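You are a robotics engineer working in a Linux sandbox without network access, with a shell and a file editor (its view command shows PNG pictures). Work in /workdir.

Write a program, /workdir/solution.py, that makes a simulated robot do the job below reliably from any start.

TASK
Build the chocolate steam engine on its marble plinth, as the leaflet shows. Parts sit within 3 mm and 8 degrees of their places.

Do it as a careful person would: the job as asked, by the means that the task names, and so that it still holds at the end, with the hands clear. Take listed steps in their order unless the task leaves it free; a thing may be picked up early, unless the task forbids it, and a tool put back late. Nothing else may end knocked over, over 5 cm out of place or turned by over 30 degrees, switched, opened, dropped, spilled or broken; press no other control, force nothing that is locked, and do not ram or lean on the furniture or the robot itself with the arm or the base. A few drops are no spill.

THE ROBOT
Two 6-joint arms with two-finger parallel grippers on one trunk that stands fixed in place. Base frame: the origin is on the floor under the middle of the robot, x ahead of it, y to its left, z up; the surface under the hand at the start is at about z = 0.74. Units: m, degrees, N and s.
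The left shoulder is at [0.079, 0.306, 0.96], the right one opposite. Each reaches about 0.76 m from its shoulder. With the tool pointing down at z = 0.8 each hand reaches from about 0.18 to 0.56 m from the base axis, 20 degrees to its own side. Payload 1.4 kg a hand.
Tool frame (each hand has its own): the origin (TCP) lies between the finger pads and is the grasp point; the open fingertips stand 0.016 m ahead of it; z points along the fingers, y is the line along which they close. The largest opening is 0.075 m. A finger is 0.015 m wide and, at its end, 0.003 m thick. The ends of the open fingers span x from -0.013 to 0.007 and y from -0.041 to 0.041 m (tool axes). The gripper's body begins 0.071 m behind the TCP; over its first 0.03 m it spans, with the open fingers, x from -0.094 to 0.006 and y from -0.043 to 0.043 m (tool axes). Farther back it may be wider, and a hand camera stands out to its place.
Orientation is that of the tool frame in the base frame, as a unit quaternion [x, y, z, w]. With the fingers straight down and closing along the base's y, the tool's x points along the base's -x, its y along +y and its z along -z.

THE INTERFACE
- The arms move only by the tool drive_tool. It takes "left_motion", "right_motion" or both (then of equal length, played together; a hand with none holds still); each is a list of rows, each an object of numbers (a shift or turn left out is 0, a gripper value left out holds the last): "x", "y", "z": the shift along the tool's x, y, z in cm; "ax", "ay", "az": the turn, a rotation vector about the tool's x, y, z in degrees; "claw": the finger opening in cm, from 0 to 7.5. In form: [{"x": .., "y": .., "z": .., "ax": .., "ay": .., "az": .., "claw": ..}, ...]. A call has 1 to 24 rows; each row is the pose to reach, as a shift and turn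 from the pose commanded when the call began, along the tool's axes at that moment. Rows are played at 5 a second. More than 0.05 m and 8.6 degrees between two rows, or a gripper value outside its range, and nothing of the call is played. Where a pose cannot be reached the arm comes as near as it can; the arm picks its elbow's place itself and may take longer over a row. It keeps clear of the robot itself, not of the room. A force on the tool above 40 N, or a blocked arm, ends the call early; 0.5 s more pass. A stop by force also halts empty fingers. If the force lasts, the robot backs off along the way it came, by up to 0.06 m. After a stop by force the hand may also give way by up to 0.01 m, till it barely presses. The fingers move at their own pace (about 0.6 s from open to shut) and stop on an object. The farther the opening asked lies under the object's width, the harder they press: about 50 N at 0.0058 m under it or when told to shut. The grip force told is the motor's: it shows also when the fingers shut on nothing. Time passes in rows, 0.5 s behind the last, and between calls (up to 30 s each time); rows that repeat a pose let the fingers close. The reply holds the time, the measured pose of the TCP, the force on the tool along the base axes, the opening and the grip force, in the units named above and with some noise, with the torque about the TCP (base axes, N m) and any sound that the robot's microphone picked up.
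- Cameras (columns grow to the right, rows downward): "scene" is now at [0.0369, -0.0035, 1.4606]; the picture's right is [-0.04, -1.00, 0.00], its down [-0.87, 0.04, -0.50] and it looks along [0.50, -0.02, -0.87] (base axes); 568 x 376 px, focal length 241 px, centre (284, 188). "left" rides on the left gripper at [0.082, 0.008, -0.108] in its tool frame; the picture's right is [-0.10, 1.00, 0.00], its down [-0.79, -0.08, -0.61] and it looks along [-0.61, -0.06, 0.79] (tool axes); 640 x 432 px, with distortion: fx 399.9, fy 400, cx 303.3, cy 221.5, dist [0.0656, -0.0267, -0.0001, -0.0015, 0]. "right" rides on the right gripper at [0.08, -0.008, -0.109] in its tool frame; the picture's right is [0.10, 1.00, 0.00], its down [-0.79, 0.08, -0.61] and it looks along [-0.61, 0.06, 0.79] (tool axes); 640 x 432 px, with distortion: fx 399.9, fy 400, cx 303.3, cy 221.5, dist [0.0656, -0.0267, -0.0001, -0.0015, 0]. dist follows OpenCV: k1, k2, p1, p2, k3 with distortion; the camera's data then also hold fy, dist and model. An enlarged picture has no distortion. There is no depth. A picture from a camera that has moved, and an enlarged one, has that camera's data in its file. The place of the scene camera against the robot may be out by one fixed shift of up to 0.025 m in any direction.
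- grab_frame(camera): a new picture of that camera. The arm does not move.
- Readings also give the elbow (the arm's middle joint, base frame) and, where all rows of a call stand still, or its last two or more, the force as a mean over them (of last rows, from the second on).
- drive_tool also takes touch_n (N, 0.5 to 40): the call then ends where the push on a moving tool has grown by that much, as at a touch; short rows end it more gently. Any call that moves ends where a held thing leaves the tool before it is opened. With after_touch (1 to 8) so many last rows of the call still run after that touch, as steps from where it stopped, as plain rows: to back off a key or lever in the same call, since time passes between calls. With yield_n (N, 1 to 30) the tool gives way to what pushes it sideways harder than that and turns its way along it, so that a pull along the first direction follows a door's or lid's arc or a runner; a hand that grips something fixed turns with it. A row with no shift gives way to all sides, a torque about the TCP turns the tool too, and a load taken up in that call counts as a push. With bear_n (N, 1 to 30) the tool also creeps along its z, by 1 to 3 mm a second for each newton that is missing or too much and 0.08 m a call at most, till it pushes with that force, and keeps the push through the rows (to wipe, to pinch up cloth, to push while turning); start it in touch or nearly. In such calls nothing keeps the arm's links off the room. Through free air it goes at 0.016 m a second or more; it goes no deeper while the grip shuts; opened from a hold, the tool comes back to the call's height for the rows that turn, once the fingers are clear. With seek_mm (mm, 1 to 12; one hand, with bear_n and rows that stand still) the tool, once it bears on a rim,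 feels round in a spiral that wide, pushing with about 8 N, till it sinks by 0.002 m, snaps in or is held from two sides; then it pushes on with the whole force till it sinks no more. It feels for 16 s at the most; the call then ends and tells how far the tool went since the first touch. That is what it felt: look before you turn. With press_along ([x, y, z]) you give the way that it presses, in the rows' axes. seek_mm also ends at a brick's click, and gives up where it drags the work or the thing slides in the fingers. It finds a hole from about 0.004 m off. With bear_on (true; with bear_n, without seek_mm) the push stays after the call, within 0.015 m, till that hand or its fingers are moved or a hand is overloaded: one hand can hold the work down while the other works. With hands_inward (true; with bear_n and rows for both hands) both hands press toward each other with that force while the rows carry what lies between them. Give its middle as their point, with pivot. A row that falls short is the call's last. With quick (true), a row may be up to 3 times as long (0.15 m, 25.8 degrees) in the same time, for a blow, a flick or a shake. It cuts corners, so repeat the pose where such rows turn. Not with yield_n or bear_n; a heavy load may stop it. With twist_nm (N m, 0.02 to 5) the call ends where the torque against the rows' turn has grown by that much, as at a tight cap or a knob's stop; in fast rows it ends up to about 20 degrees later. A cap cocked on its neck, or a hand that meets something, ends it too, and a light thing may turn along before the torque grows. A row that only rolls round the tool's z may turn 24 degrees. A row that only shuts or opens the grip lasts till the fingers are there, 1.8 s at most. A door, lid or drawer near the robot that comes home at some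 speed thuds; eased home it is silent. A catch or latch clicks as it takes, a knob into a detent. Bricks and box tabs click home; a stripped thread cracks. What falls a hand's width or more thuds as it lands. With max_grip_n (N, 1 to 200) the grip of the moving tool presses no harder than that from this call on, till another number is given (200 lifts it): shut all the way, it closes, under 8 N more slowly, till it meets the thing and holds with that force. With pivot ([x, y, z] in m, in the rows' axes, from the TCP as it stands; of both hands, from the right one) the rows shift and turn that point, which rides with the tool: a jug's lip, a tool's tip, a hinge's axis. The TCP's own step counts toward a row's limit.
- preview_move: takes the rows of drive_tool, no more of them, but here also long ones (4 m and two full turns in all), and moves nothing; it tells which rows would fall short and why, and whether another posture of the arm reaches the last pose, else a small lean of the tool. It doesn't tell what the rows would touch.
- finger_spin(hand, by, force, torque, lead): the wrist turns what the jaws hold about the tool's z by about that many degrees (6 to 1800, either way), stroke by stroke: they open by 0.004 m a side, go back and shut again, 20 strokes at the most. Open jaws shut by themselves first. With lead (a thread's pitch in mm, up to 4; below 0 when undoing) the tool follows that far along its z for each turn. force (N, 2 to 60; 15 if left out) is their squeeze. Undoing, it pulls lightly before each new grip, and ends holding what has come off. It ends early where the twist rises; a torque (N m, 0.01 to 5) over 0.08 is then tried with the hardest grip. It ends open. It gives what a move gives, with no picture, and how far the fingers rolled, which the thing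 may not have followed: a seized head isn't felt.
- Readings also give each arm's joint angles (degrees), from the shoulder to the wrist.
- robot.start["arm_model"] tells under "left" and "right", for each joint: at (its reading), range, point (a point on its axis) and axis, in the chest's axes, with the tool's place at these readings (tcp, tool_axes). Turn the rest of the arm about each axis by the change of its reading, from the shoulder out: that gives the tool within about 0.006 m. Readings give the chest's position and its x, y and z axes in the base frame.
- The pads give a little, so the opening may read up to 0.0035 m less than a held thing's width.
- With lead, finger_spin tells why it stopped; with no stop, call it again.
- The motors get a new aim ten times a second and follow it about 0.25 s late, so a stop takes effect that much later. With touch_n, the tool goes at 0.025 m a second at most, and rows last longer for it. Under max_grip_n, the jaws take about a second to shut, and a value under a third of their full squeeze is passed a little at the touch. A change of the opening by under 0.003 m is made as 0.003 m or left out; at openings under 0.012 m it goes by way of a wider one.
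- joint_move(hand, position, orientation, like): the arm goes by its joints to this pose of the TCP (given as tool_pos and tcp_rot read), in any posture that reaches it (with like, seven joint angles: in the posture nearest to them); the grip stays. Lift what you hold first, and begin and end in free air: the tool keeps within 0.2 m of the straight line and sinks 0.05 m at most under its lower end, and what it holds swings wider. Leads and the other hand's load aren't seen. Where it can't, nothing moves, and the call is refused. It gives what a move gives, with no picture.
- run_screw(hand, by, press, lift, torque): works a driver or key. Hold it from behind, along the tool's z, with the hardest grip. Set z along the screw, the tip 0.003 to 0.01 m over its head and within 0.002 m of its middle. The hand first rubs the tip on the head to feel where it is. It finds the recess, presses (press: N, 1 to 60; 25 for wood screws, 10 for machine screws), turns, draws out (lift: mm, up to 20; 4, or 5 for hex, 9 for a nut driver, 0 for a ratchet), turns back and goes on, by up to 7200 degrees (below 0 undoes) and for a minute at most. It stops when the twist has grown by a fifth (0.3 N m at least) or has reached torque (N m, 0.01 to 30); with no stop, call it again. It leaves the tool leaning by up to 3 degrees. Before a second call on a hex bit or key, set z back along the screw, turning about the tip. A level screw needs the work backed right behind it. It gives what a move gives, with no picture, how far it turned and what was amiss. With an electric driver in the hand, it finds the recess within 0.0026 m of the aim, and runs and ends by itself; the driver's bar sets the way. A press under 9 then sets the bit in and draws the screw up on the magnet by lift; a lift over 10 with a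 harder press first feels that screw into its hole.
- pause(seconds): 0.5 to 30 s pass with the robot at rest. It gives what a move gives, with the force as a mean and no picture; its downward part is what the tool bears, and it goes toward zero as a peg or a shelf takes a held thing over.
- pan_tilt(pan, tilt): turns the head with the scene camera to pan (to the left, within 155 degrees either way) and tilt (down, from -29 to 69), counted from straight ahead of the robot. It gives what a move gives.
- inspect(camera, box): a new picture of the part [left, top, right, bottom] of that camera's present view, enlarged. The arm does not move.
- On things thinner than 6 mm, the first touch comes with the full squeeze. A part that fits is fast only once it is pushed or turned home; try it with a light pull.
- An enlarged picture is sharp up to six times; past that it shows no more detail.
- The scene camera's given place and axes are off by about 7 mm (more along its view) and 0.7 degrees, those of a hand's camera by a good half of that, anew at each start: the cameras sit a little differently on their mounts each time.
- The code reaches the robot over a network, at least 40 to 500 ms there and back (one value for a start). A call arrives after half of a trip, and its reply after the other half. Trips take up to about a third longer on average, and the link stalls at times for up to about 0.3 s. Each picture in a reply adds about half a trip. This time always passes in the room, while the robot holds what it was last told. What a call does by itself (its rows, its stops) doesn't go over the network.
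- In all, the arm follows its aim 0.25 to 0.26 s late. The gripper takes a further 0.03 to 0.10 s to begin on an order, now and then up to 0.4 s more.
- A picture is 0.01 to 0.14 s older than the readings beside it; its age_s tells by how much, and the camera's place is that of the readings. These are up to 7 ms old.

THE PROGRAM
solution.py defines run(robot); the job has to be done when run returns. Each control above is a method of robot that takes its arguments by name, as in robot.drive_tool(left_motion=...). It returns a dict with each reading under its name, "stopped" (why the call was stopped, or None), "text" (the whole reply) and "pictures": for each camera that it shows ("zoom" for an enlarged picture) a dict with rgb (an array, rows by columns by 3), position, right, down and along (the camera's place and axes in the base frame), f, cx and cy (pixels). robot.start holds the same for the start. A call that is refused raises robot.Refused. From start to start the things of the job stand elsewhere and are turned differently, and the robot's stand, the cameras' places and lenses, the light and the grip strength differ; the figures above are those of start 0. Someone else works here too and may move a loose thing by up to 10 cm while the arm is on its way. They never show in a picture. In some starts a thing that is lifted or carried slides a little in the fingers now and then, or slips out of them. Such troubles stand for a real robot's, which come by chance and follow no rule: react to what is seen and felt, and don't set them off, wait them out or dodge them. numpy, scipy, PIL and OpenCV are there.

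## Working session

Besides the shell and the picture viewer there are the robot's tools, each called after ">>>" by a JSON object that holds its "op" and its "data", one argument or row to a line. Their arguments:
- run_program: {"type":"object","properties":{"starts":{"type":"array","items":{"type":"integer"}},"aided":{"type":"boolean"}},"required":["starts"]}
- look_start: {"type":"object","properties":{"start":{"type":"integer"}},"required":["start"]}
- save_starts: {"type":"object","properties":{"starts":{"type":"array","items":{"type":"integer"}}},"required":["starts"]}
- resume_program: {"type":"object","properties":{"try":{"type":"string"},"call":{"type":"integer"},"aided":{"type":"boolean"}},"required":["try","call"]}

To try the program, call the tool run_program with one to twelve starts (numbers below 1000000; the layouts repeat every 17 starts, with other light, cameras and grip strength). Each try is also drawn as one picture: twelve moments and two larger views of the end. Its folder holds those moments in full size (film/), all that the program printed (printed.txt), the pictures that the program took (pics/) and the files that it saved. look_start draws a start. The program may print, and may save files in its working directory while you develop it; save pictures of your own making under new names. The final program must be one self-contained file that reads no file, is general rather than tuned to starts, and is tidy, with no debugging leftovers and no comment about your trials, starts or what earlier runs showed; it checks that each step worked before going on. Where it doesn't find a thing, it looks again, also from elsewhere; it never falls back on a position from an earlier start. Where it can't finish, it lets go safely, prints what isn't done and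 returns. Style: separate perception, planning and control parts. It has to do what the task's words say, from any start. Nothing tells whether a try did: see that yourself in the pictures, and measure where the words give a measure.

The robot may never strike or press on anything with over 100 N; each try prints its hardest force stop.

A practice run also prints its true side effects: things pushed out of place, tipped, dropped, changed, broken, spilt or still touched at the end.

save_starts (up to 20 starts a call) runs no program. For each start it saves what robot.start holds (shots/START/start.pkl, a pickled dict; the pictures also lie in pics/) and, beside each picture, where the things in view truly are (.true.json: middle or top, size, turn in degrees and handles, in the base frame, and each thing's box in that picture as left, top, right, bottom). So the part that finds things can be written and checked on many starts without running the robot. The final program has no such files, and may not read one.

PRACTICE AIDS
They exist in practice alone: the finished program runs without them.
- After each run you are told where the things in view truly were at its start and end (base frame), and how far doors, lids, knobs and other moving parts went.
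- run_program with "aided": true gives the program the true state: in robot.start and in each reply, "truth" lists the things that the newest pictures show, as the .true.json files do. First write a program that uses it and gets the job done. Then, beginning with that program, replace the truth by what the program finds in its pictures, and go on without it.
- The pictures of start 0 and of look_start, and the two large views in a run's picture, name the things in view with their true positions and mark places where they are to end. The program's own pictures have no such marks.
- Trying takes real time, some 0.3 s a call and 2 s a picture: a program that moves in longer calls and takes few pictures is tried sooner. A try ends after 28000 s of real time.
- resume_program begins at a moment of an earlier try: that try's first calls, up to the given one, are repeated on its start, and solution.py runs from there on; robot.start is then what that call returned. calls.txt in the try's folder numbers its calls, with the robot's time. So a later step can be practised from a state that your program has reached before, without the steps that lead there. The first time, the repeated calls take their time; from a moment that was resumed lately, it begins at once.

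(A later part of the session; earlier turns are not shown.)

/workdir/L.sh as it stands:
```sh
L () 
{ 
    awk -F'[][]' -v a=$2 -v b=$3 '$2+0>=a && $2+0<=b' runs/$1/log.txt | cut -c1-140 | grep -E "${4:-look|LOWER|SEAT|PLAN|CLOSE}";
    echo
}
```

```bash
cd /workdir; . ./L.sh; n=$(grep STOP runs/048_start108/log.txt | head -1 | tr -d '[' | awk -F']' '{print $1+0}'); L 048_start108 $((n-12)) $((n+8)) "PLAN|CLOSE|STOP|GAP|OPEN|line|look"; grep -n "STOP\|SOUND\|TROUBLE" runs/048_start109/log.txt | head -7 | cut -c1-120; n=$(grep "boiler has slipped" runs/048_start109/log.txt | head -1 | tr -d '[' | awk -F']' '{print $1+0}'); L 048_start109 $((n-30)) $((n+3)) "PLAN|CLOSE|STOP|GAP|OPEN|travel|look|SOUND"
```

```text
[ 846] line miss [-0.8 -0.7 -1.8] 0.4 F=[-1. 0. 1.]
[ 852] look150 d=0.5mm 0.1deg sup 0.81  
[ 858] STOP stopped in row 1 (left hand): the held thing left the tool; the commanded pose is now the measured one []
[ 860] line miss [3.4 0.1 5.5] 0.9 F=[3. 1. -0.]

124:[ 231] STOP stopped in row 11 (left hand): the held thing left the tool; the commanded pose is now the measured one 
125:[ 231] TROUBLE the wheelset has slipped out of the fingers
205:[ 366] STOP stopped in row 17 (left hand): the held thing left the tool; the commanded pose is now the measured one 
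206:[ 366] SOUND heard: thud, thud
207:[ 366] TROUBLE the boiler has slipped out of the fingers
259:[ 468] TROUBLE the boiler is nowhere to be seen
311:[ 566] TROUBLE the boiler is nowhere to be seen
[ 336] look56 d=1.1mm 0.1deg sup 0.87  held 0.98/370 [-0. -0. -0. 0.1 -0.1 -0.]
[ 338] OPEN 71.0 gap 71.1 moved [0.1 -0.1 -0.6]
[ 342] look57 d=0.4mm 0.1deg sup 0.88  
[ 342] PLAN boiler (779,426,747) 8^ yaw-116 -> l cost 15.6/7 w42 table (289,-146,774) 57v yaw152 from (773,421,780) 63v yaw-91 9s
[ 344] travel l q=[9 70 55 -4 13 -47] miss [0.1 -0.1 0.2] 0.2
[ 347] look58 d=0.6mm 0.2deg sup 0.91  
[ 351] look59 d=0.5mm 0.0deg sup 0.93  
[ 355] look60 d=0.2mm 0.0deg sup 0.84  
[ 358] CLOSE gap 40.1 F 25.4 moved [-0.6 -2.5 -0.4]
[ 363] look61 d=0.1mm 0.0deg sup 0.00 NO FIT held 0.98/164 [-0.1 -1.9 1.5 -5.7 6.7 4.8]
[ 363] PLAN boiler in hand -> l cost 6.6/0 w42 table (291,-144,775) 65v yaw162 2s
[ 364] GAPCHANGE drive_tool 40.1 39.7 23.7
[ 366] GAPCHANGE drive_tool 39.7 15.4 0.0
[ 366] STOP stopped in row 17 (left hand): the held thing left the tool; the commanded pose is now the measured one []
[ 366] SOUND heard: thud, thud
```

```bash
cd /workdir; . ./L.sh; n=$(grep "roof has slipped" runs/048_start107/log.txt | head -1 | tr -d '[' | awk -F']' '{print $1+0}'); L 048_start107 $((n-8)) $((n+75)) "PLAN|CLOSE|STOP|GAP|OPEN|look|SOUND|SURV|FORGOT|SEAT|verdict|INSPECT|TROUBLE|ident" | cut -c1-125
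```

```text
[ 916] look166 d=1.2mm 0.2deg sup 0.89  held 1.00/284 [0.2 0.1 3.2 0.3 3.3 0.1]
[ 920] look167 d=1.2mm 0.2deg sup 0.91  held 0.99/284 [-0.2 -0. -0.1 -0. 0.5 0.]
[ 921] GAPCHANGE drive_tool 46.9 23.5 0.2
[ 921] STOP stopped in row 7 (right hand): the held thing left the tool; the commanded pose is now the measured one []
[ 921] TROUBLE the roof has slipped out of the fingers
[ 932] FORGOT []
[ 932] SURVEY168 missing []
[ 932] INSPECT
[ 937] look169 d=1.4mm 0.3deg sup 0.71 foot:0.52/122 cab:0.10/144 truf:0.43/84 truf:0.46/47 
[ 937] verdict cab -0.5 (0.27, 134) False False
[ 937] verdict lamp 0.0 (0.0, 0) False False
[ 937] verdict truffle 0.1 (0.43, 89) False False
[ 937] verdict truffle 0.1 (0.47, 48) False False
[ 942] look170 d=1.5mm 0.2deg sup 0.79 cab:0.47/118 roof:0.00/144 
[ 942] verdict cab 0.1 (0.5, 115) False False
[ 942] verdict lamp 0.0 (0.0, 0) False False
[ 942] verdict funnel 0.9262930971879758 (0.83, 156) [-0.1 0.5 0.] 0
[ 942] verdict truffle 0.0 (0.7, 22) False False
[ 942] verdict truffle 0.0 (0.0, 3) False False
[ 947] look171 d=1.1mm 0.2deg sup 0.80 cab:0.44/164 truf:0.42/38 roof:0.01/27 
[ 947] verdict cab 0.1 (0.48, 168) False False
[ 947] verdict lamp 0.0 (0.0, 0) False False
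[ 947] verdict sand dome 0.6973826835036018 (0.74, 80) [-0.3 0.8 0.1] 0
[ 947] verdict truffle 0.1 (0.47, 39) False False
[ 947] verdict truffle 0.0 (0.43, 21) False False
[ 950] look172 d=0.0mm 0.0deg sup 0.85 truf:0.46/39 roof:0.00/26 
[ 950] verdict cab 0.1 (0.46, 161) False False
[ 955] look173 d=1.0mm 0.3deg sup 0.83 roof:0.00/73 
[ 955] verdict cab -0.5 (0.41, 205) False False
[ 960] look174 d=2.1mm 0.4deg sup 0.77 foot:0.50/123 truf:0.19/91 truf:0.36/90 
[ 960] verdict cab -0.5 (0.33, 174) False False
[ 965] look175 d=1.4mm 0.1deg sup 0.86 truf:0.45/29 roof:0.00/29 
[ 965] verdict cab 0.1 (0.52, 193) False False
[ 965] SEATED False cab [-0.4 0.5 0.1] 0.5
[ 965] TROUBLE the cab doesn't sit in its place
[ 975] FORGOT []
[ 975] SURVEY176 missing ['cab']
[ 975] INSPECT
[ 979] look177 d=0.5mm 0.1deg sup 0.71 foot:0.44/225 boil:0.46/129 roof:0.00/27 
[ 982] look178 d=0.1mm 0.0deg sup 0.72 foot:0.45/224 boil:0.46/129 roof:0.00/27 
[ 982] verdict lamp 0.0 (0.0, 0) False False
[ 982] verdict truffle 0.4796456415844779 (0.62, 46) [-0.6 0.4 0.] 0
[ 982] verdict truffle 0.0 (0.49, 11) False False
[ 986] look179 d=0.9mm 0.2deg sup 0.84  
[ 989] look180 d=0.0mm 0.0deg sup 0.85  
[ 989] verdict lamp 0.7 (1.0, 35) [0.4 -0.1 -0.] 0
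[ 989] verdict truffle 0.4367806766399318 (0.63, 49) [-0.9 0.2 -0.] 0
[ 989] verdict truffle 0.9596332307419965 (0.78, 64) [0. 0.6 0.] 0
[ 994] look181 d=1.7mm 0.1deg sup 0.76 foot:0.54/130 boil:0.50/146 truf:0.27/74 truf:0.38/82 
```

```bash
cd /workdir; . ./L.sh; for n in $(grep STOP runs/048_start106/log.txt | tr -d '[' | awk -F']' '{print $1+0}' | head -1); do L 048_start106 $((n-16)) $((n+22)) "." | cut -c1-110; done;  grep STOP runs/048_start106/log.txt | cut -c1-60; L 048_start108 822 864 "." | cut -c1-110
```

```text
[ 976] CLOSE gap 18.1 F 4.1 moved [-0.3 0.5 -0.3]
[ 977] line miss [-0.2 0. -0.4] 0.2 F=[-0. -1. -1.]
[ 980] look167 d=0.8mm 0.1deg sup 0.79  held 0.85/81 [-0.2 -0.3 0.9 -0.8 0.1 -0.4]
[ 980] PLAN truffle in hand -> l cost 3.3/0 w20 seat11 (643,149,853) 30v yaw-72 0s
[ 984] travel l q=[-5 68 27 68 -26 -115] miss [2.9 0.4 1.3] 0.7
[ 987] look168 d=4.1mm 0.3deg sup 0.84  held 0.78/76 [-0.1 -0.3 -0.1 0. 0.1 0.]
[ 987] NARROW [2. 0. 0.] 30 9
[ 989] line miss [1.1 -0.9 9.7] 0.6 F=[-0. 1. -0.]
[ 992] STOP stopped in row 4 (left hand): the force on the tool passed its limit at 40 N (the readings are fro
[ 992] TROUBLE the left arm was stopped: stopped in row 4 (left hand): the force on the tool passed its limit 
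[ 994] line miss [8.9 -1. 10.8] 1.9 F=[-14. 0. -4.]
[ 995] PLAN truffle in hand -> l cost 6.4/0 w20 seat11 (643,149,853) 30v yaw-72 0s
[ 998] travel l q=[-5 71 23 69 -26 -114] miss [0.8 -0.3 -3.6] 0.3
[1001] look169 d=4.2mm 0.0deg sup 0.84  held 0.84/77 [-0.2 -0.2 -1.5 -0.5 -0.2 -0.3]
[1001] NARROW [1.4 1.4 0.] 30 9
[1002] STOP stopped in row 4 (left hand): the force on the tool changed by as much as was asked; the commanded
[1002] TROUBLE the left arm was stopped: stopped in row 4 (left hand): the force on the tool changed by as muc
[1003] STOP stopped in row 6 (left hand): the force on the tool passed its limit at 40 N (the readings are fro
[1003] TROUBLE the left arm was stopped: stopped in row 6 (left hand): the force on the tool passed its limit 
[1005] line miss [-0.7 0.3 26.9] 0.4 F=[-28. 1. -5.]
[1006] PLAN truffle in hand -> l cost 13.5/0 w20 table (411,360,763) 30v yaw-121 4s
[1007] travel l q=[22 55 77 69 -18 -32] miss [-0.8 0.5 0.8] 0.1
[1010] look170 d=2.0mm 0.2deg sup 0.92  held 0.86/78 [-1.1 0. -0.7 0.2 1. 0.1]
[1011] line miss [0.5 -0.3 -0.5] 0.3 F=[-0. 0. 0.]
[1014] look171 d=0.9mm 0.2deg sup 0.93  held 0.83/80 [0.4 0.1 -1.7 0.3 2.5 0.1]

[ 992] STOP stopped in row 4 (left hand): the force on the t
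[1002] STOP stopped in row 4 (left hand): the force on the t
[1003] STOP stopped in row 6 (left hand): the force on the t
[ 823] look144 d=0.8mm 0.2deg sup 0.96  
[ 823] verdict truffle 0.0 (1.0, 8) False False
[ 824] travel l q=[-16 55 41 69 -25 7] miss [-3. 0.3 -0.8] 0.1
[ 827] look145 d=1.0mm 0.0deg sup 0.95  
[ 827] verdict truffle 0.6529969921217356 (0.75, 39) [0.1 -0.4 0.] 0
[ 827] SEATED True truffle [0.1 -0.4 0.] 0.1
[ 827] PLAN roof (721,489,741) 3^ yaw64 -> l cost 13.1/7 w48 seat13 (516,87,882) 48v yaw84 from (702,496,762) 
[ 830] travel l q=[19 68 51 15 -17 26] miss [0.9 0.9 1.2] 0.3
[ 833] look146 d=0.7mm 0.2deg sup 0.94  
[ 834] travel l q=[5 71 40 35 27 -16] miss [-1.2 2.7 -2.8] 0.6
[ 837] look147 d=0.1mm 0.1deg sup 0.93  
[ 837] identified roof [-0.8 -5.9 0.8] 4.3 views 2
[ 838] travel l q=[18 65 57 10 -15 30] miss [-0.1 0.8 2.2] 0.2
[ 841] look148 d=1.7mm 0.1deg sup 0.83  
[ 842] line miss [-0.8 1.1 0.9] 0.2 F=[-2. -0. 0.]
[ 845] look149 d=0.9mm 0.0deg sup 0.81  
[ 846] line miss [-0.8 -0.7 -1.8] 0.4 F=[-1. 0. 1.]
[ 849] settle False n=3 to [-2.1 -0.8 -2.1] 0.2
[ 852] look150 d=0.5mm 0.1deg sup 0.81  
[ 856] settle False n=4 to [-0.4 -0.6 -1.4] 0.3
[ 858] STOP stopped in row 1 (left hand): the held thing left the tool; the commanded pose is now the measured
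[ 858] TROUBLE the left arm was stopped: stopped in row 1 (left hand): the held thing left the tool; the comma
[ 860] line miss [3.4 0.1 5.5] 0.9 F=[3. 1. -0.]
[ 862] travel l q=[38 -30 90 80 0 0] miss [3.4 -0.2 0.7] 0.6
```

```bash
cd /workdir; sed -n 1,49p src/56_scene.py; sed -n 104,306p src/56_scene.py
```

```text
# ======================================================================================
# Perception: keeping track of the things and of the arms' true poses
# ======================================================================================

NEAR_REACHES = 4 * MM, 2 * MM, 1.2 * MM
PLACE_MM, PLACE_DEG = 2.6, 7
SEATED_SPREAD = spread_of((0.5 * MM, 0.5 * MM, 0.3 * MM), (0.3 * DEG, 0.3 * DEG, 0.7 * DEG))
SEATED_TURN = np.array([0.5, 0.5, 2.5]) * DEG


def levelled(T, z):
    return pose(turn_between(T[:3, 2], Z) @ T[:3, :3], [T[0, 3], T[1, 3], z])


def without_each(items, others):
    """The items, less one for each of the others."""
    items = list(items)
    for other in others:
        if other in items:
            items.remove(other)
    return items


class Scene:
    """The things known to lie on the table or to sit on the engine, and the bounds of the room that the arms have."""

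    def __init__(self):
        self.things, self.bounds = [], [TRUNK]

    @property
    def obstacles(self):
        return self.things + self.bounds

    @property
    def boards(self):
        return [t for t in self.things if t.kind is BOARD]

    def first(self, kind):
        return next((t for t in self.things if t.kind is kind), None)

    def loose(self, kind=None):
        return [t for t in self.things if t.kind in PARTS and t.seat is None and kind in (None, t.kind)]

    def occupant(self, seat):
        return next((t for t in self.things if t.seat is seat), None)

    def engine(self):
    def add(self, thing):
        """Take a thing in. The plinth is what all else is measured from, so it has next to no spread."""
        across = (0.25 if thing.kind is PLINTH else 2) * MM
        thing.spread = resting_spread(thing, across, across / thing.shape.radius, tilt=2 * DEG)
        self.things.append(thing)

    def search(self, view, kinds, aloft=False, propped=False, doubt=0.0):
        """Add those of the missing things that the view shows."""
        for kind in self.missing(kinds):
            thing = Finder(view, kind, self.things, not aloft, aloft, propped).find(doubt=doubt)
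            if thing:
                self.add(thing)

    def search_engine(self, view):
        """Add those missing parts that the view shows on the engine: on the guides of their seats, or anywhere."""
        for seat in self.open_seats():
            if seat.kind in self.missing(PARTS):
                perched = Body(moved(self.seat_pose(seat), (seat.entry - 3) * MM * Z), seat.kind.shape)
                finder = Finder(view, seat.kind, self.things, aloft=True, level=perched.corners[:, 2].min())
                if thing := finder.find(spots=[view.project(perched.centre)]):
                    self.add(thing)
        self.search(view, PARTS, aloft=True)

    def fence(self, view):
        """Put walls along both ends of the table, as anything may stand beyond them."""
        across = view.at_height(8 * np.argwhere(table_outline(view, 8))[:, ::-1] + 4, TABLE_Z)[:, 1] / MM
        beyond = [mirrored(s, np.max(s * across, initial=550) + 30, 3000) for s in BOTH]
        self.bounds = [TRUNK] + [Body(np.eye(4), Shape([block((0, 1000), y, (0, 1600), GREY)])) for y in beyond]

    def relocate_engine(self, view):
        """Follow the plinth, and what sits on it, if it has been moved; tells how far that was."""
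        engine, plinth = self.engine(), self.first(PLINTH)
        kind = Kind("engine", merged_shape(engine), ONCE, [-Z], [], enough_support=0.45)
        finder = Finder(view, kind, self.boards, True)
        found = finder.find(rival=Thing(plinth.pose, kind.shape, kind=kind))
        distance = np.linalg.norm(found.corners - apply(plinth.pose, kind.shape.corners), axis=1).max() if found else 0
        if distance < 2.5 * MM:
            return 0.0
        change = found.pose @ inv(plinth.pose)
        for thing in engine:
            thing.pose = change @ thing.pose
        return distance

    def forget_unseen(self, view):
        """Drop the things on the table that the view doesn't show where they are believed to be."""
        for thing in [t for t in self.things if t not in self.engine() and not is_aloft(t)]:
            twin = thing.at(thing.pose, resting_spread(thing, 2 * MM, 3 * DEG))
            if locate_body(view, twin, self.without(thing), [twin.pose], 4 * MM)[0] < thing.kind.enough_support:
                self.things.remove(thing)

    def level(self, view):
        """Correct the camera's height and tilt till the fixtures, as it sees them, lie flat on the table."""
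        self.things = [t for t in self.things if t.kind is not LEAFLET]
        guesses = [(t, t.pose) for t in self.things]
        for thing in self.things:
            thing.pose = levelled(thing.pose, TABLE_Z)
            thing.spread = resting_spread(thing, 50 * MM, 10 * DEG)
        Fit(view, self.things, self.things, [view.camera] + self.things, guesses)
        fixtures, self.things = self.things, []
        for thing in fixtures:
            self.add(thing)
        self.search(view, FIXTURES)


def locate_camera(view, things, doubtful=None):
    """Fit a hand camera, and within their spreads the things it shows, but for a doubtful one; gives the fit."""
    shown = [t for t in things if view.may_show(t)]
    marks = [t for t in shown if t.kind is not LEAFLET and t is not doubtful]
    if not marks:
        return None
    centre = min((t.centre for t in marks), key=lambda c: np.linalg.norm(view.project(c) - view.middle))
    distance = max(view.local(centre)[2], 0.1)
    sd = np.sqrt(np.diag(view.camera.spread))
    window = 6 * MM + 3 * np.hypot(sd[:2], distance * sd[4:2:-1]).max()
    reaches = np.geomspace(np.clip(0.3 * window, 4 * MM, 10 * MM), 1.2 * MM, 4 if window > 25 * MM else 3)
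    rated = []
    for change in (inv(colour_shift(view, marks, distance, window)), np.eye(4)):
        fit = Fit(view, shown, marks, [view.camera] + marks, [(view.camera, change @ view.camera.pose)], reaches)
        rated.append((fit.overall_support(marks)[0], fit))
        fit.undo(fit.slots)
        if rated[-1][0] > 0.82:
            break
    fit = max(rated, key=lambda entry: entry[0])[1]
    fit.redo()
    return fit


def locate_body(view, body, others, guesses, window=10 * MM):
    """Fit one body, from the best of these poses or, if there is a window, of places that far beside them.

    Gives the share of its edges that the picture confirms, and their number.
    """
    prior, shown = body.pose, [t for t in others if t is not body and view.may_show(t)] + [body]
    results = []
    for guess, slide in itertools.product(guesses, (False, True) if window else (False,)):
        if slide:
            guess = colour_shift(view, [Body(guess, body.shape)], view.local(body.centre)[2], window) @ guess
        fit = Fit(view, shown, [body], [body], [(body, guess)], NEAR_REACHES[0 if window else 1:])
        share, count = fit.support(body)
        results.append((share - 0.03 * len(results) ** 0.5 - fit.strain() / 200, share, count, body.pose))
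        body.pose = prior
        if results[-1][0] > 0.8 or (count < FEW_EDGES and len(results) == 1):
            break
    _, share, count, body.pose = max(results, key=lambda result: result[0])
    return share, count


def triangulate(views, thing, others):
    """Refine a part's pose from several views together, where no floor under it tells how far off it is."""
    for _ in range(3):
        thing.spread = spread_seen_from(shift(-thing.shape.centre), spread_of(3 * MM, 15 * DEG))
        for view in views:
            shown = [t for t in others if view.may_show(t)] + [thing]
            thing.spread = 4 * Fit(view, shown, [thing], [thing], reaches=NEAR_REACHES).spread(thing)
    thing.spread = spread_seen_from(shift(-thing.shape.centre), spread_of(0.7 * MM, 2 * DEG))


def borne_out(view, thing, others):
    """How well another picture bears out a guess at a part's pose, as a factor of about 1 at best."""
    twin = thing.at(thing.pose, level_spread(thing.pose, 2 * MM, 1.5 * MM, 3 * DEG, 5 * DEG))
    fit = Fit(view, [t for t in others if view.may_show(t)] + [twin], [twin], [twin], reaches=NEAR_REACHES, strict=True)
    return max(credit(fit, twin), 0.3) if fit.support(twin)[1] >= FEW_EDGES else 0.7


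def seems_absent(view, thing, others, share):
    """Whether neither the colours nor the edges, of which that share was found, bear a thing out."""
    return share + presence(view, thing, others) < 0.7


def judge_seating(view, scene, thing, seat):
    """How surely a picture shows a part in its seat (up to 1) or not there (below 0), and its pose if it shows that."""
    place, others = thing.kind.nearest_twin(scene.seat_pose(seat), thing.pose), scene.without(thing)
    home = thing.at(place, level_spread(place, 1.2 * MM, 0.3 * MM, 0.7 * DEG, 1.5 * DEG))
    share, count = locate_body(view, home, others, [place], 0)
    if count < FEW_EDGES:
        return 0.0, None
    if share < 0.85:
        astray = thing.at(place, level_spread(place, 3 * MM, 4 * MM, 6 * DEG, 6 * DEG))
        better = locate_body(view, astray, others, [moved(place, height * MM * Z) for height in (0, 4, 9)])[0]
        if better > max(share + 0.15, 0.6):
            home, share = astray, better
    if seems_absent(view, home, others, share):
        return -0.5, None
    if share < 0.55:
        return 0.1, None
    if way_up_is_right(view, home, others) < 0:
        return -0.5, home.pose @ OVERTURNED
    offset, angle = thing.kind.misfit(home.pose, place)
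    aside = np.linalg.norm(offset[:2]) / max(PLACE_MM, max(seat.play) + 1)
    if np.hypot(aside, max(offset[2], 0) / PLACE_MM) > MM or angle > max(PLACE_DEG * DEG, 3 * MM / thing.shape.radius):
        return -0.5, home.pose
    return min((share - 0.5) / 0.35, count / (2 * FEW_EDGES), 1), home.pose


@dataclass(eq=False)
class Held(Thing):
    """A part in the hand, given in the tool frame.

    anchor is the pose in which it was last found to have settled; width is what it measures there unsqueezed.
    """
    anchor: np.ndarray = None
    width: float = 0.0
    measured: bool = False


def locate_held(view, held, mount, others):
    """Fit the part in the hand, which mostly stays as it was taken but may slide down or swing between the pads."""
    tool, to_part = view.camera.pose @ inv(mount), shift(-PAD) @ held.anchor
    swing = 2 * DEG if held.shape.spin_axis is not None else 5 * DEG
    steady = spread_of(0.5 * MM, 1 * DEG)
    loose = spread_of((0.9 * MM, 0.6 * MM, 0.9 * MM), (1.5 * DEG, swing, 1.5 * DEG))
    loose[:3, :3] += np.outer(*[2.5 * MM * tool[2, :3] * (1, 0, 1)] * 2)
    stays, slid = [held.at(tool @ held.anchor, spread_seen_from(to_part, spread)) for spread in (steady, loose)]
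    view.riders, riders = view.riders[:-1], view.riders
    share, count = locate_body(view, stays, others, [stays.pose], 0)
    if count >= FEW_EDGES:
        if share > 0.55:
            held.pose = inv(tool) @ stays.pose
        if share < 0.85 or not held.measured or pose_gap(held.pose, held.anchor)[0] > 1.2 * MM:
            swings = shift(PAD) @ pose(rot(np.array([0, -12, 12, -25, 25])[:, None] * DEG * Y)) @ shift(-PAD)
            better, count = locate_body(view, slid, others, tool @ swings @ held.anchor)
            for slip in (10 * MM, 20 * MM, 30 * MM):
                if max(share, better) < 0.6:
                    far = held.at(tool @ moved(held.anchor, -slip * unit(tool[2, :3] * (1, 0, 1))), 4 * slid.spread)
                    result = locate_body(view, far, others, tool @ swings @ inv(tool) @ far.pose)
                    if result[0] > 0.7 and result[1] >= 2 * FEW_EDGES:
                        (better, count), slid = result, far
            moves = not held.measured or pose_gap(tool @ held.anchor, slid.pose)[0] > 1.5 * MM
            if count >= FEW_EDGES and better > max(0.55, share + (-0.03 if moves else 0.1)):
                held.pose = held.anchor = inv(tool) @ slid.pose
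                held.measured = True
    view.riders = riders


def measure_mount(view, gap):
    """The hand camera's pose in the tool frame, from where it sees the open fingers; None if it doesn't."""
    tips, roots = [Body(np.eye(4), shape) for shape in finger_shapes(gap)]
    camera = view.camera
    camera.spread = spread_of((3 * MM, 3 * MM, 5 * MM), 0.3 * DEG)
    guess = inv(colour_shift(view, [tips], 0.13, 12 * MM)) @ camera.pose
    fit = Fit(view, [tips, roots], [tips], [camera], [(camera, guess)], np.geomspace(6 * MM, 1.2 * MM, 4))
    return camera.pose if fit.support(tips)[0] > 0.7 else None
```

```bash
cd /workdir && wc -l src/*.py && cat src/70_control.py
```

```text
    89 src/10_geometry.py
    76 src/20_kinematics.py
   170 src/30_solids.py
   294 src/40_catalogue.py
   189 src/50_pictures.py
   190 src/52_fitting.py
   222 src/54_finding.py
   381 src/56_scene.py
   388 src/60_grasping.py
    99 src/62_paths.py
    72 src/64_sliding.py
   284 src/70_control.py
   625 src/80_task.py
  3079 total


# ======================================================================================
# Control: the head and the arms
# ======================================================================================

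GUARD_N, FULL_GRIP_N = 25, 200


class Trouble(Exception):
    """A step has not worked out; the job goes on from a fresh look."""


class SceneChanged(Trouble):
    """Something doesn't lie where it is believed to."""


class Rig:
    """The robot, with its latest readings."""

    def __init__(self, robot):
        self.robot, self.readings = robot, dict(robot.start)

    def call(self, control, **arguments):
        try:
            reply = getattr(self.robot, control)(**arguments)
        except self.robot.Refused as refusal:
            raise Trouble(f"{control} was refused: {refusal}") from refusal
        self.readings.update(reply)
        return reply

    def picture(self, camera, box):
        return self.call("inspect", camera=camera, box=[float(edge) for edge in box])["pictures"]["zoom"]

    def frame_size(self, camera):
        return np.array(self.robot.start["pictures"][camera]["rgb"].shape[1::-1])

    def enlarged(self, camera, pixel, zoom):
        """A picture of the part of the camera's view round that pixel."""
        size = self.frame_size(camera)
        corner = np.clip(pixel - size / zoom / 2, 0, size - size / zoom)
        return self.picture(camera, [*corner, *(corner + size / zoom)])


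class Head:
    """Takes in the whole table with the scene camera."""
    ZOOM, AIMS = 3, ((0, 56), (15, 48), (-15, 48), (0, 64))

    def __init__(self, rig):
        self.rig, self.camera, self.aims = rig, None, itertools.cycle(self.AIMS)

    def look_elsewhere(self):
        self.camera = None

    def view(self):
        if self.camera is None:
            pan, tilt = next(self.aims)
            self.rig.call("pan_tilt", pan=pan, tilt=tilt)
        self.rig.call("pause", seconds=0.5)
        whole = self.rig.call("grab_frame", camera="scene")["pictures"]["scene"]
        if self.camera is None:
            self.camera = Body(camera_pose(whole["position"], whole["right"], whole["along"]), None,
                               spread_of(15 * MM, 0.7 * DEG))
        corners = apply(inv(self.camera.pose), [(x, y, TABLE_Z) for x in (0.2, 0.95) for y in (-0.66, 0.76)])
        pixels = corners[:, :2] / corners[:, 2:] * whole["f"] + (whole["cx"], whole["cy"])
        size = self.rig.frame_size("scene")
        low, high, tile = np.maximum(pixels.min(0), 0), np.minimum(pixels.max(0), size), size / self.ZOOM
        centres = [np.linspace(a + t / 2, b - t / 2, int(np.ceil((b - a) / t))) for a, b, t in zip(low, high, tile)]
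        tiles = [self.rig.enlarged("scene", np.array(centre), self.ZOOM) for centre in itertools.product(*centres)]
        rgb, f, centre = stitch(whole, tiles, self.ZOOM)
        return View(rgb, f, centre, self.camera, table_tint(rgb))


class Arm:
    """Moves one arm to true poses, and takes pictures with its camera. held is a part given in the tool frame."""
    ZOOM = 2
    JOINT_LAG = np.array([0.13, 0.35, 0.18, 0.15, 0.19, 0.18]) * DEG
    JOINT_STIFFNESS = np.array([80, 80, 80, 14, 13, 13])
    MOST_BIAS = np.repeat([12 * MM, 3 * DEG], 3)

    def __init__(self, rig, scene, side):
        self.rig, self.scene, self.side, self.model = rig, scene, side, ArmModel(side)
        self.held, self.held_gap, self.load, self.tint = None, 0.0, 0.0, None
        self.command, self.command_known, self.bias, self.bias_doubt = self.reading, True, np.zeros(6), 0.5

    def _read(self, name):
        return self.rig.readings[f"{self.side}_{name}"]

    @property
    def reading(self):
        return pose(Rotation.from_quat(self._read("tcp_rot")).as_matrix(), self._read("tool_pos"))

    @property
    def q(self):
        return inverse(self.side, self.reading)[0]

    @property
    def tool(self):
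        return self.model.tool(self.q)

    @property
    def gap(self):
        return self._read("finger_gap")

    @property
    def point(self):
        """The point of the tool that matters most."""
        return self.held.centre if self.held else PAD

    def _joints(self, poses):
        return np.array([self.model.nearest_joints(T, self.point) for T in poses])

    def _play(self, commands, opening=None, **options):
        """Play rows to these poses. The robot counts them from its last command, so that is kept track of."""
        pairs = list(zip([self.command, *commands], commands))
        counts = [int(np.max(np.divide(pose_gap(a, b), (48 * MM, 8 * DEG)))) + 1 for a, b in pairs]
        commands = np.vstack([blend(a, b, np.arange(1, n + 1) / n) for (a, b), n in zip(pairs, counts)])
        claw = {} if opening is None else {"claw": 100 * float(opening)}
        for part in np.array_split(commands, -(-len(commands) // 24)):
            steps = pose_step(inv(self.command) @ part) * np.repeat([100, 1 / DEG], 3)
            rows = [dict(zip(("x", "y", "z", "ax", "ay", "az"), step.tolist()), **claw) for step in steps]
            reply = self.rig.call("drive_tool", **{f"{self.side}_motion": rows}, **options)
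            stop = reply["stopped"] or ("as far as the arm can" in reply["text"] and "out of reach")
            self.command, self.bias_doubt = (self.reading, 0.8) if stop else (part[-1], self.bias_doubt)
            self.command_known = self.command_known and not stop
            if self.held and self.gap < self.held_gap - 5 * MM:
                kind, self.held, self.load = self.held.kind, None, 0.0
                raise Trouble(f"the {kind.name} has slipped out of the fingers")
            if stop:
                raise Trouble(f"the {self.side} arm was stopped: {stop}")

    def regain_command(self):
        """A stop leaves the robot's last command known only roughly; in free air, give it one in full."""
        if not self.command_known:
            command = self.reading
            self.rig.call("joint_move", hand=self.side, position=self._read("tool_pos"),
                          orientation=self._read("tcp_rot"), like=self._read("joint angles"))
            self.command, self.command_known, self.bias, self.bias_doubt = command, True, np.zeros(6), 0.8

    def _sag(self, q):
        """How far the joints give way, at these readings, to each newton that pulls the held part down."""
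        nudged = forward(self.side, q[:, None] + 1e-4 * np.eye(7, 6, -1))
        heights = apply(nudged, [self.point])[..., 0, 2]
        return (heights[:, 1:] - heights[:, :1]) / 1e-4 / self.JOINT_STIFFNESS

    def _drive(self, q, opening=None, free=True, **options):
        """Go through rows of joint readings, leading each joint by what friction and load hold it back.

        What is missed at the end of a move in free air is put down, in part, to the last command or the load.
        """
        leads = [np.zeros(6)]
        for step in np.diff([self.q, *q], axis=0):
            leads.append(np.clip(leads[-1] + step, -self.JOINT_LAG, self.JOINT_LAG))
        led = forward(self.side, q + leads[1:] + self.load * self._sag(q))
        led = inverse(self.side, pose(rot(self.bias[3:]) @ led[:, :3, :3], led[:, :3, 3] + self.bias[:3]))[0]
        self._play(forward(self.side, within_limits(led, 0.3 * DEG)), opening, **options)
        wanted = forward(self.side, q[-1])
        if pose_gap(self.reading, wanted)[0] > 4 * MM:
            self.rig.call("pause", seconds=1)
        if free:
            got = self.reading
            self.bias += self.bias_doubt * np.r_[wanted[:3, 3] - got[:3, 3], rotvec(wanted[:3, :3] @ got[:3, :3].T)]
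            self.bias = np.clip(self.bias, -self.MOST_BIAS, self.MOST_BIAS)
            self.bias_doubt = max(self.bias_doubt / (1 + self.bias_doubt), 0.25)

    def _follow(self, q, stride, opening=None, **options):
        """Go through these joint readings by at most stride a row, easing in and out."""
        poses = forward(self.side, q)
        distance, angle = pose_gap(poses[:-1], poses[1:])
        turn = np.maximum(angle, 1.3 * np.abs(np.diff(q[:, :3], axis=0)).max(1))
        progress = np.r_[0, np.cumsum(np.maximum(distance / stride, turn / (7 * DEG)) + 1e-9)]
        rows = int(np.ceil(progress[-1])) + 2
        weights = np.minimum(np.minimum(np.arange(rows) + 1, rows - np.arange(rows)), 2)
        marks = progress[-1] * np.cumsum(weights) / weights.sum()
        along = np.stack([np.interp(marks, progress, joint) for joint in q.T], 1)
        for part in np.array_split(along, -(-rows // 23)):
            self._drive(np.vstack([part, part[-1]]), opening, **options)

    def balls(self, opening):
        balls = hand_balls(opening)
        if self.held:
            carried = part_balls(self.held.shape)
            balls = np.vstack([balls, np.column_stack([apply(self.held.pose, carried[:, :3]), carried[:, 3]])])
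        return balls

    def travel(self, goal, opening=None, margin=35 * MM):
        """Go to the joint readings goal on a way that is clear of everything, and set the empty fingers.

        These come to an opening exactly only from some way off, and with no limit on their force.
        """
        goal = within_limits(goal, 1.5 * DEG)
        way = free_way(self.model, self.q, goal, self.balls(max(self.gap, opening or 0)), self.scene.obstacles, margin)
        if way is None:
            raise Trouble(f"there is no free way for the {self.side} arm")
        self._follow(way, (30 if self.held else 40) * MM, opening, **({"max_grip_n": FULL_GRIP_N} if opening else {}))
        if opening and abs(self.gap - opening) > 0.4 * MM:
            for gap in (opening + 2 * JAW_STEP, opening):
                self._play(np.array([self.command] * 4), min(gap, WIDEST))

    def line(self, goal, stride=10 * MM, **options):
        """Go straight to a true pose."""
        self._follow(np.vstack([self.q, self._joints(blend(self.tool, goal, np.arange(1, 9) / 8))]), stride, **options)

    def miss(self, goal, point=PAD):
        """How far a point given in the tool frame is from where the goal has it, and the turn that is left."""
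        return apply(goal, point) - apply(self.tool, point), pose_gap(self.tool, goal)[1]

    def settle(self, goal, across, up, point=PAD, turn=0.8 * DEG, tries=3):
        """Make up for the joints' friction and sag, till the tool is that near to a true pose; tells whether it is."""
        for attempt in range(tries + 1):
            offset, angle = self.miss(goal, point)
            if np.linalg.norm(offset[:2]) < across and abs(offset[2]) < up and angle < turn:
                return True
            if attempt >= 2 and np.linalg.norm(offset) > 7.5 * MM:
                raise Trouble(f"the {self.side} arm doesn't get where it should")
            if attempt < tries:
                self._drive(self._joints(blend(self.tool, goal, [0.5, 1]))[[0, 1, 1, 1]])
        return False

    def creep(self, goal, point):
        """Go straight down to a true pose, in steps too short to press hard on anything; tells whether it got there."""
        count = int(pose_gap(self.tool, goal)[0] / (4 * MM)) + 1
        for step in blend(self.tool, goal, np.arange(1, count + 1) / count):
            self.line(step, 5 * MM, free=False, touch_n=GUARD_N)
            if self.miss(step, point)[0][2] < -6 * MM:
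                return False
        return True

    def haul(self, goal):
        """Drag what the fingers hold or bear on toward a true pose, and make up for how far it lags."""
        bias = self.bias.copy()
        for _ in range(2):
            self.line(goal, 5 * MM)
        self.bias = bias

    def bear(self, load):
        """Stay in place, pulling the held part straight up with that many newtons; below 0 that presses it down."""
        self.load = load
        self._drive(np.array([self.q] * 4), free=False)

    def press(self, force):
        """Press the held part straight down with about that force, and ease off by what the joints have given."""
        before, weight = self.reading, self.load
        self.bear(-force)
        self.load = weight
        self._play(np.array([moved(self.reading, np.clip((before - self.reading)[2, 3], 0, 2 * MM) * Z)] * 3))

    def hold(self, part):
        """Take note of the part between the shut fingers, and take up its weight."""
        self.held, self.held_gap, self.load = part, self.gap, part.kind.weight_n

    def rest(self):
        """Stop pushing, even against the joints' friction, which the fingers shake off as they move."""
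        self.load = 0.0
        self._play(np.array([self.reading] * 2))

    def open(self, opening):
        self.held, self.bias_doubt = None, 0.6
        self.rest()
        self._play(np.array([self.command] * 4), min(opening, WIDEST))

    def close(self, force):
        self.rest()
        self._play(np.array([self.command] * 2), 0, max_grip_n=force)
        self.rig.call("pause", seconds=0.5)
        self.bias_doubt = 0.7

    def view(self, focus=None, bare=False):
        """What the hand camera sees, in finer detail round the focus; bare leaves the hand itself in the picture."""
        self.rig.call("pause", seconds=0.5)
        whole = self.rig.picture(self.side, [0, 0, *self.rig.frame_size(self.side)])
        camera = self.model.camera(self.q)
        local = apply(inv(camera.pose), self.tool[:3, 3] if focus is None else focus)
        pixel = local[:2] / max(local[2], 0.05) * whole["f"] + (whole["cx"], whole["cy"])
        rgb, f, centre = stitch(whole, [self.rig.enlarged(self.side, pixel, self.ZOOM)], self.ZOOM)
        if bare:
            tints = [table_tint(rgb)] + [self.tint] * (self.tint is not None)
            self.tint = max(tints, key=lambda tint: tint[1] - tint[0])
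            return View(rgb, f, centre, Body(self.model.mount), self.tint)
        to_camera = inv(self.model.mount)
        riders = [Body(to_camera, shape) for shape in finger_shapes(self.gap)]
        if self.held:
            riders.append(Body(to_camera @ self.held.pose, self.held.shape))
        return View(rgb, f, centre, camera, self.tint, riders)
```

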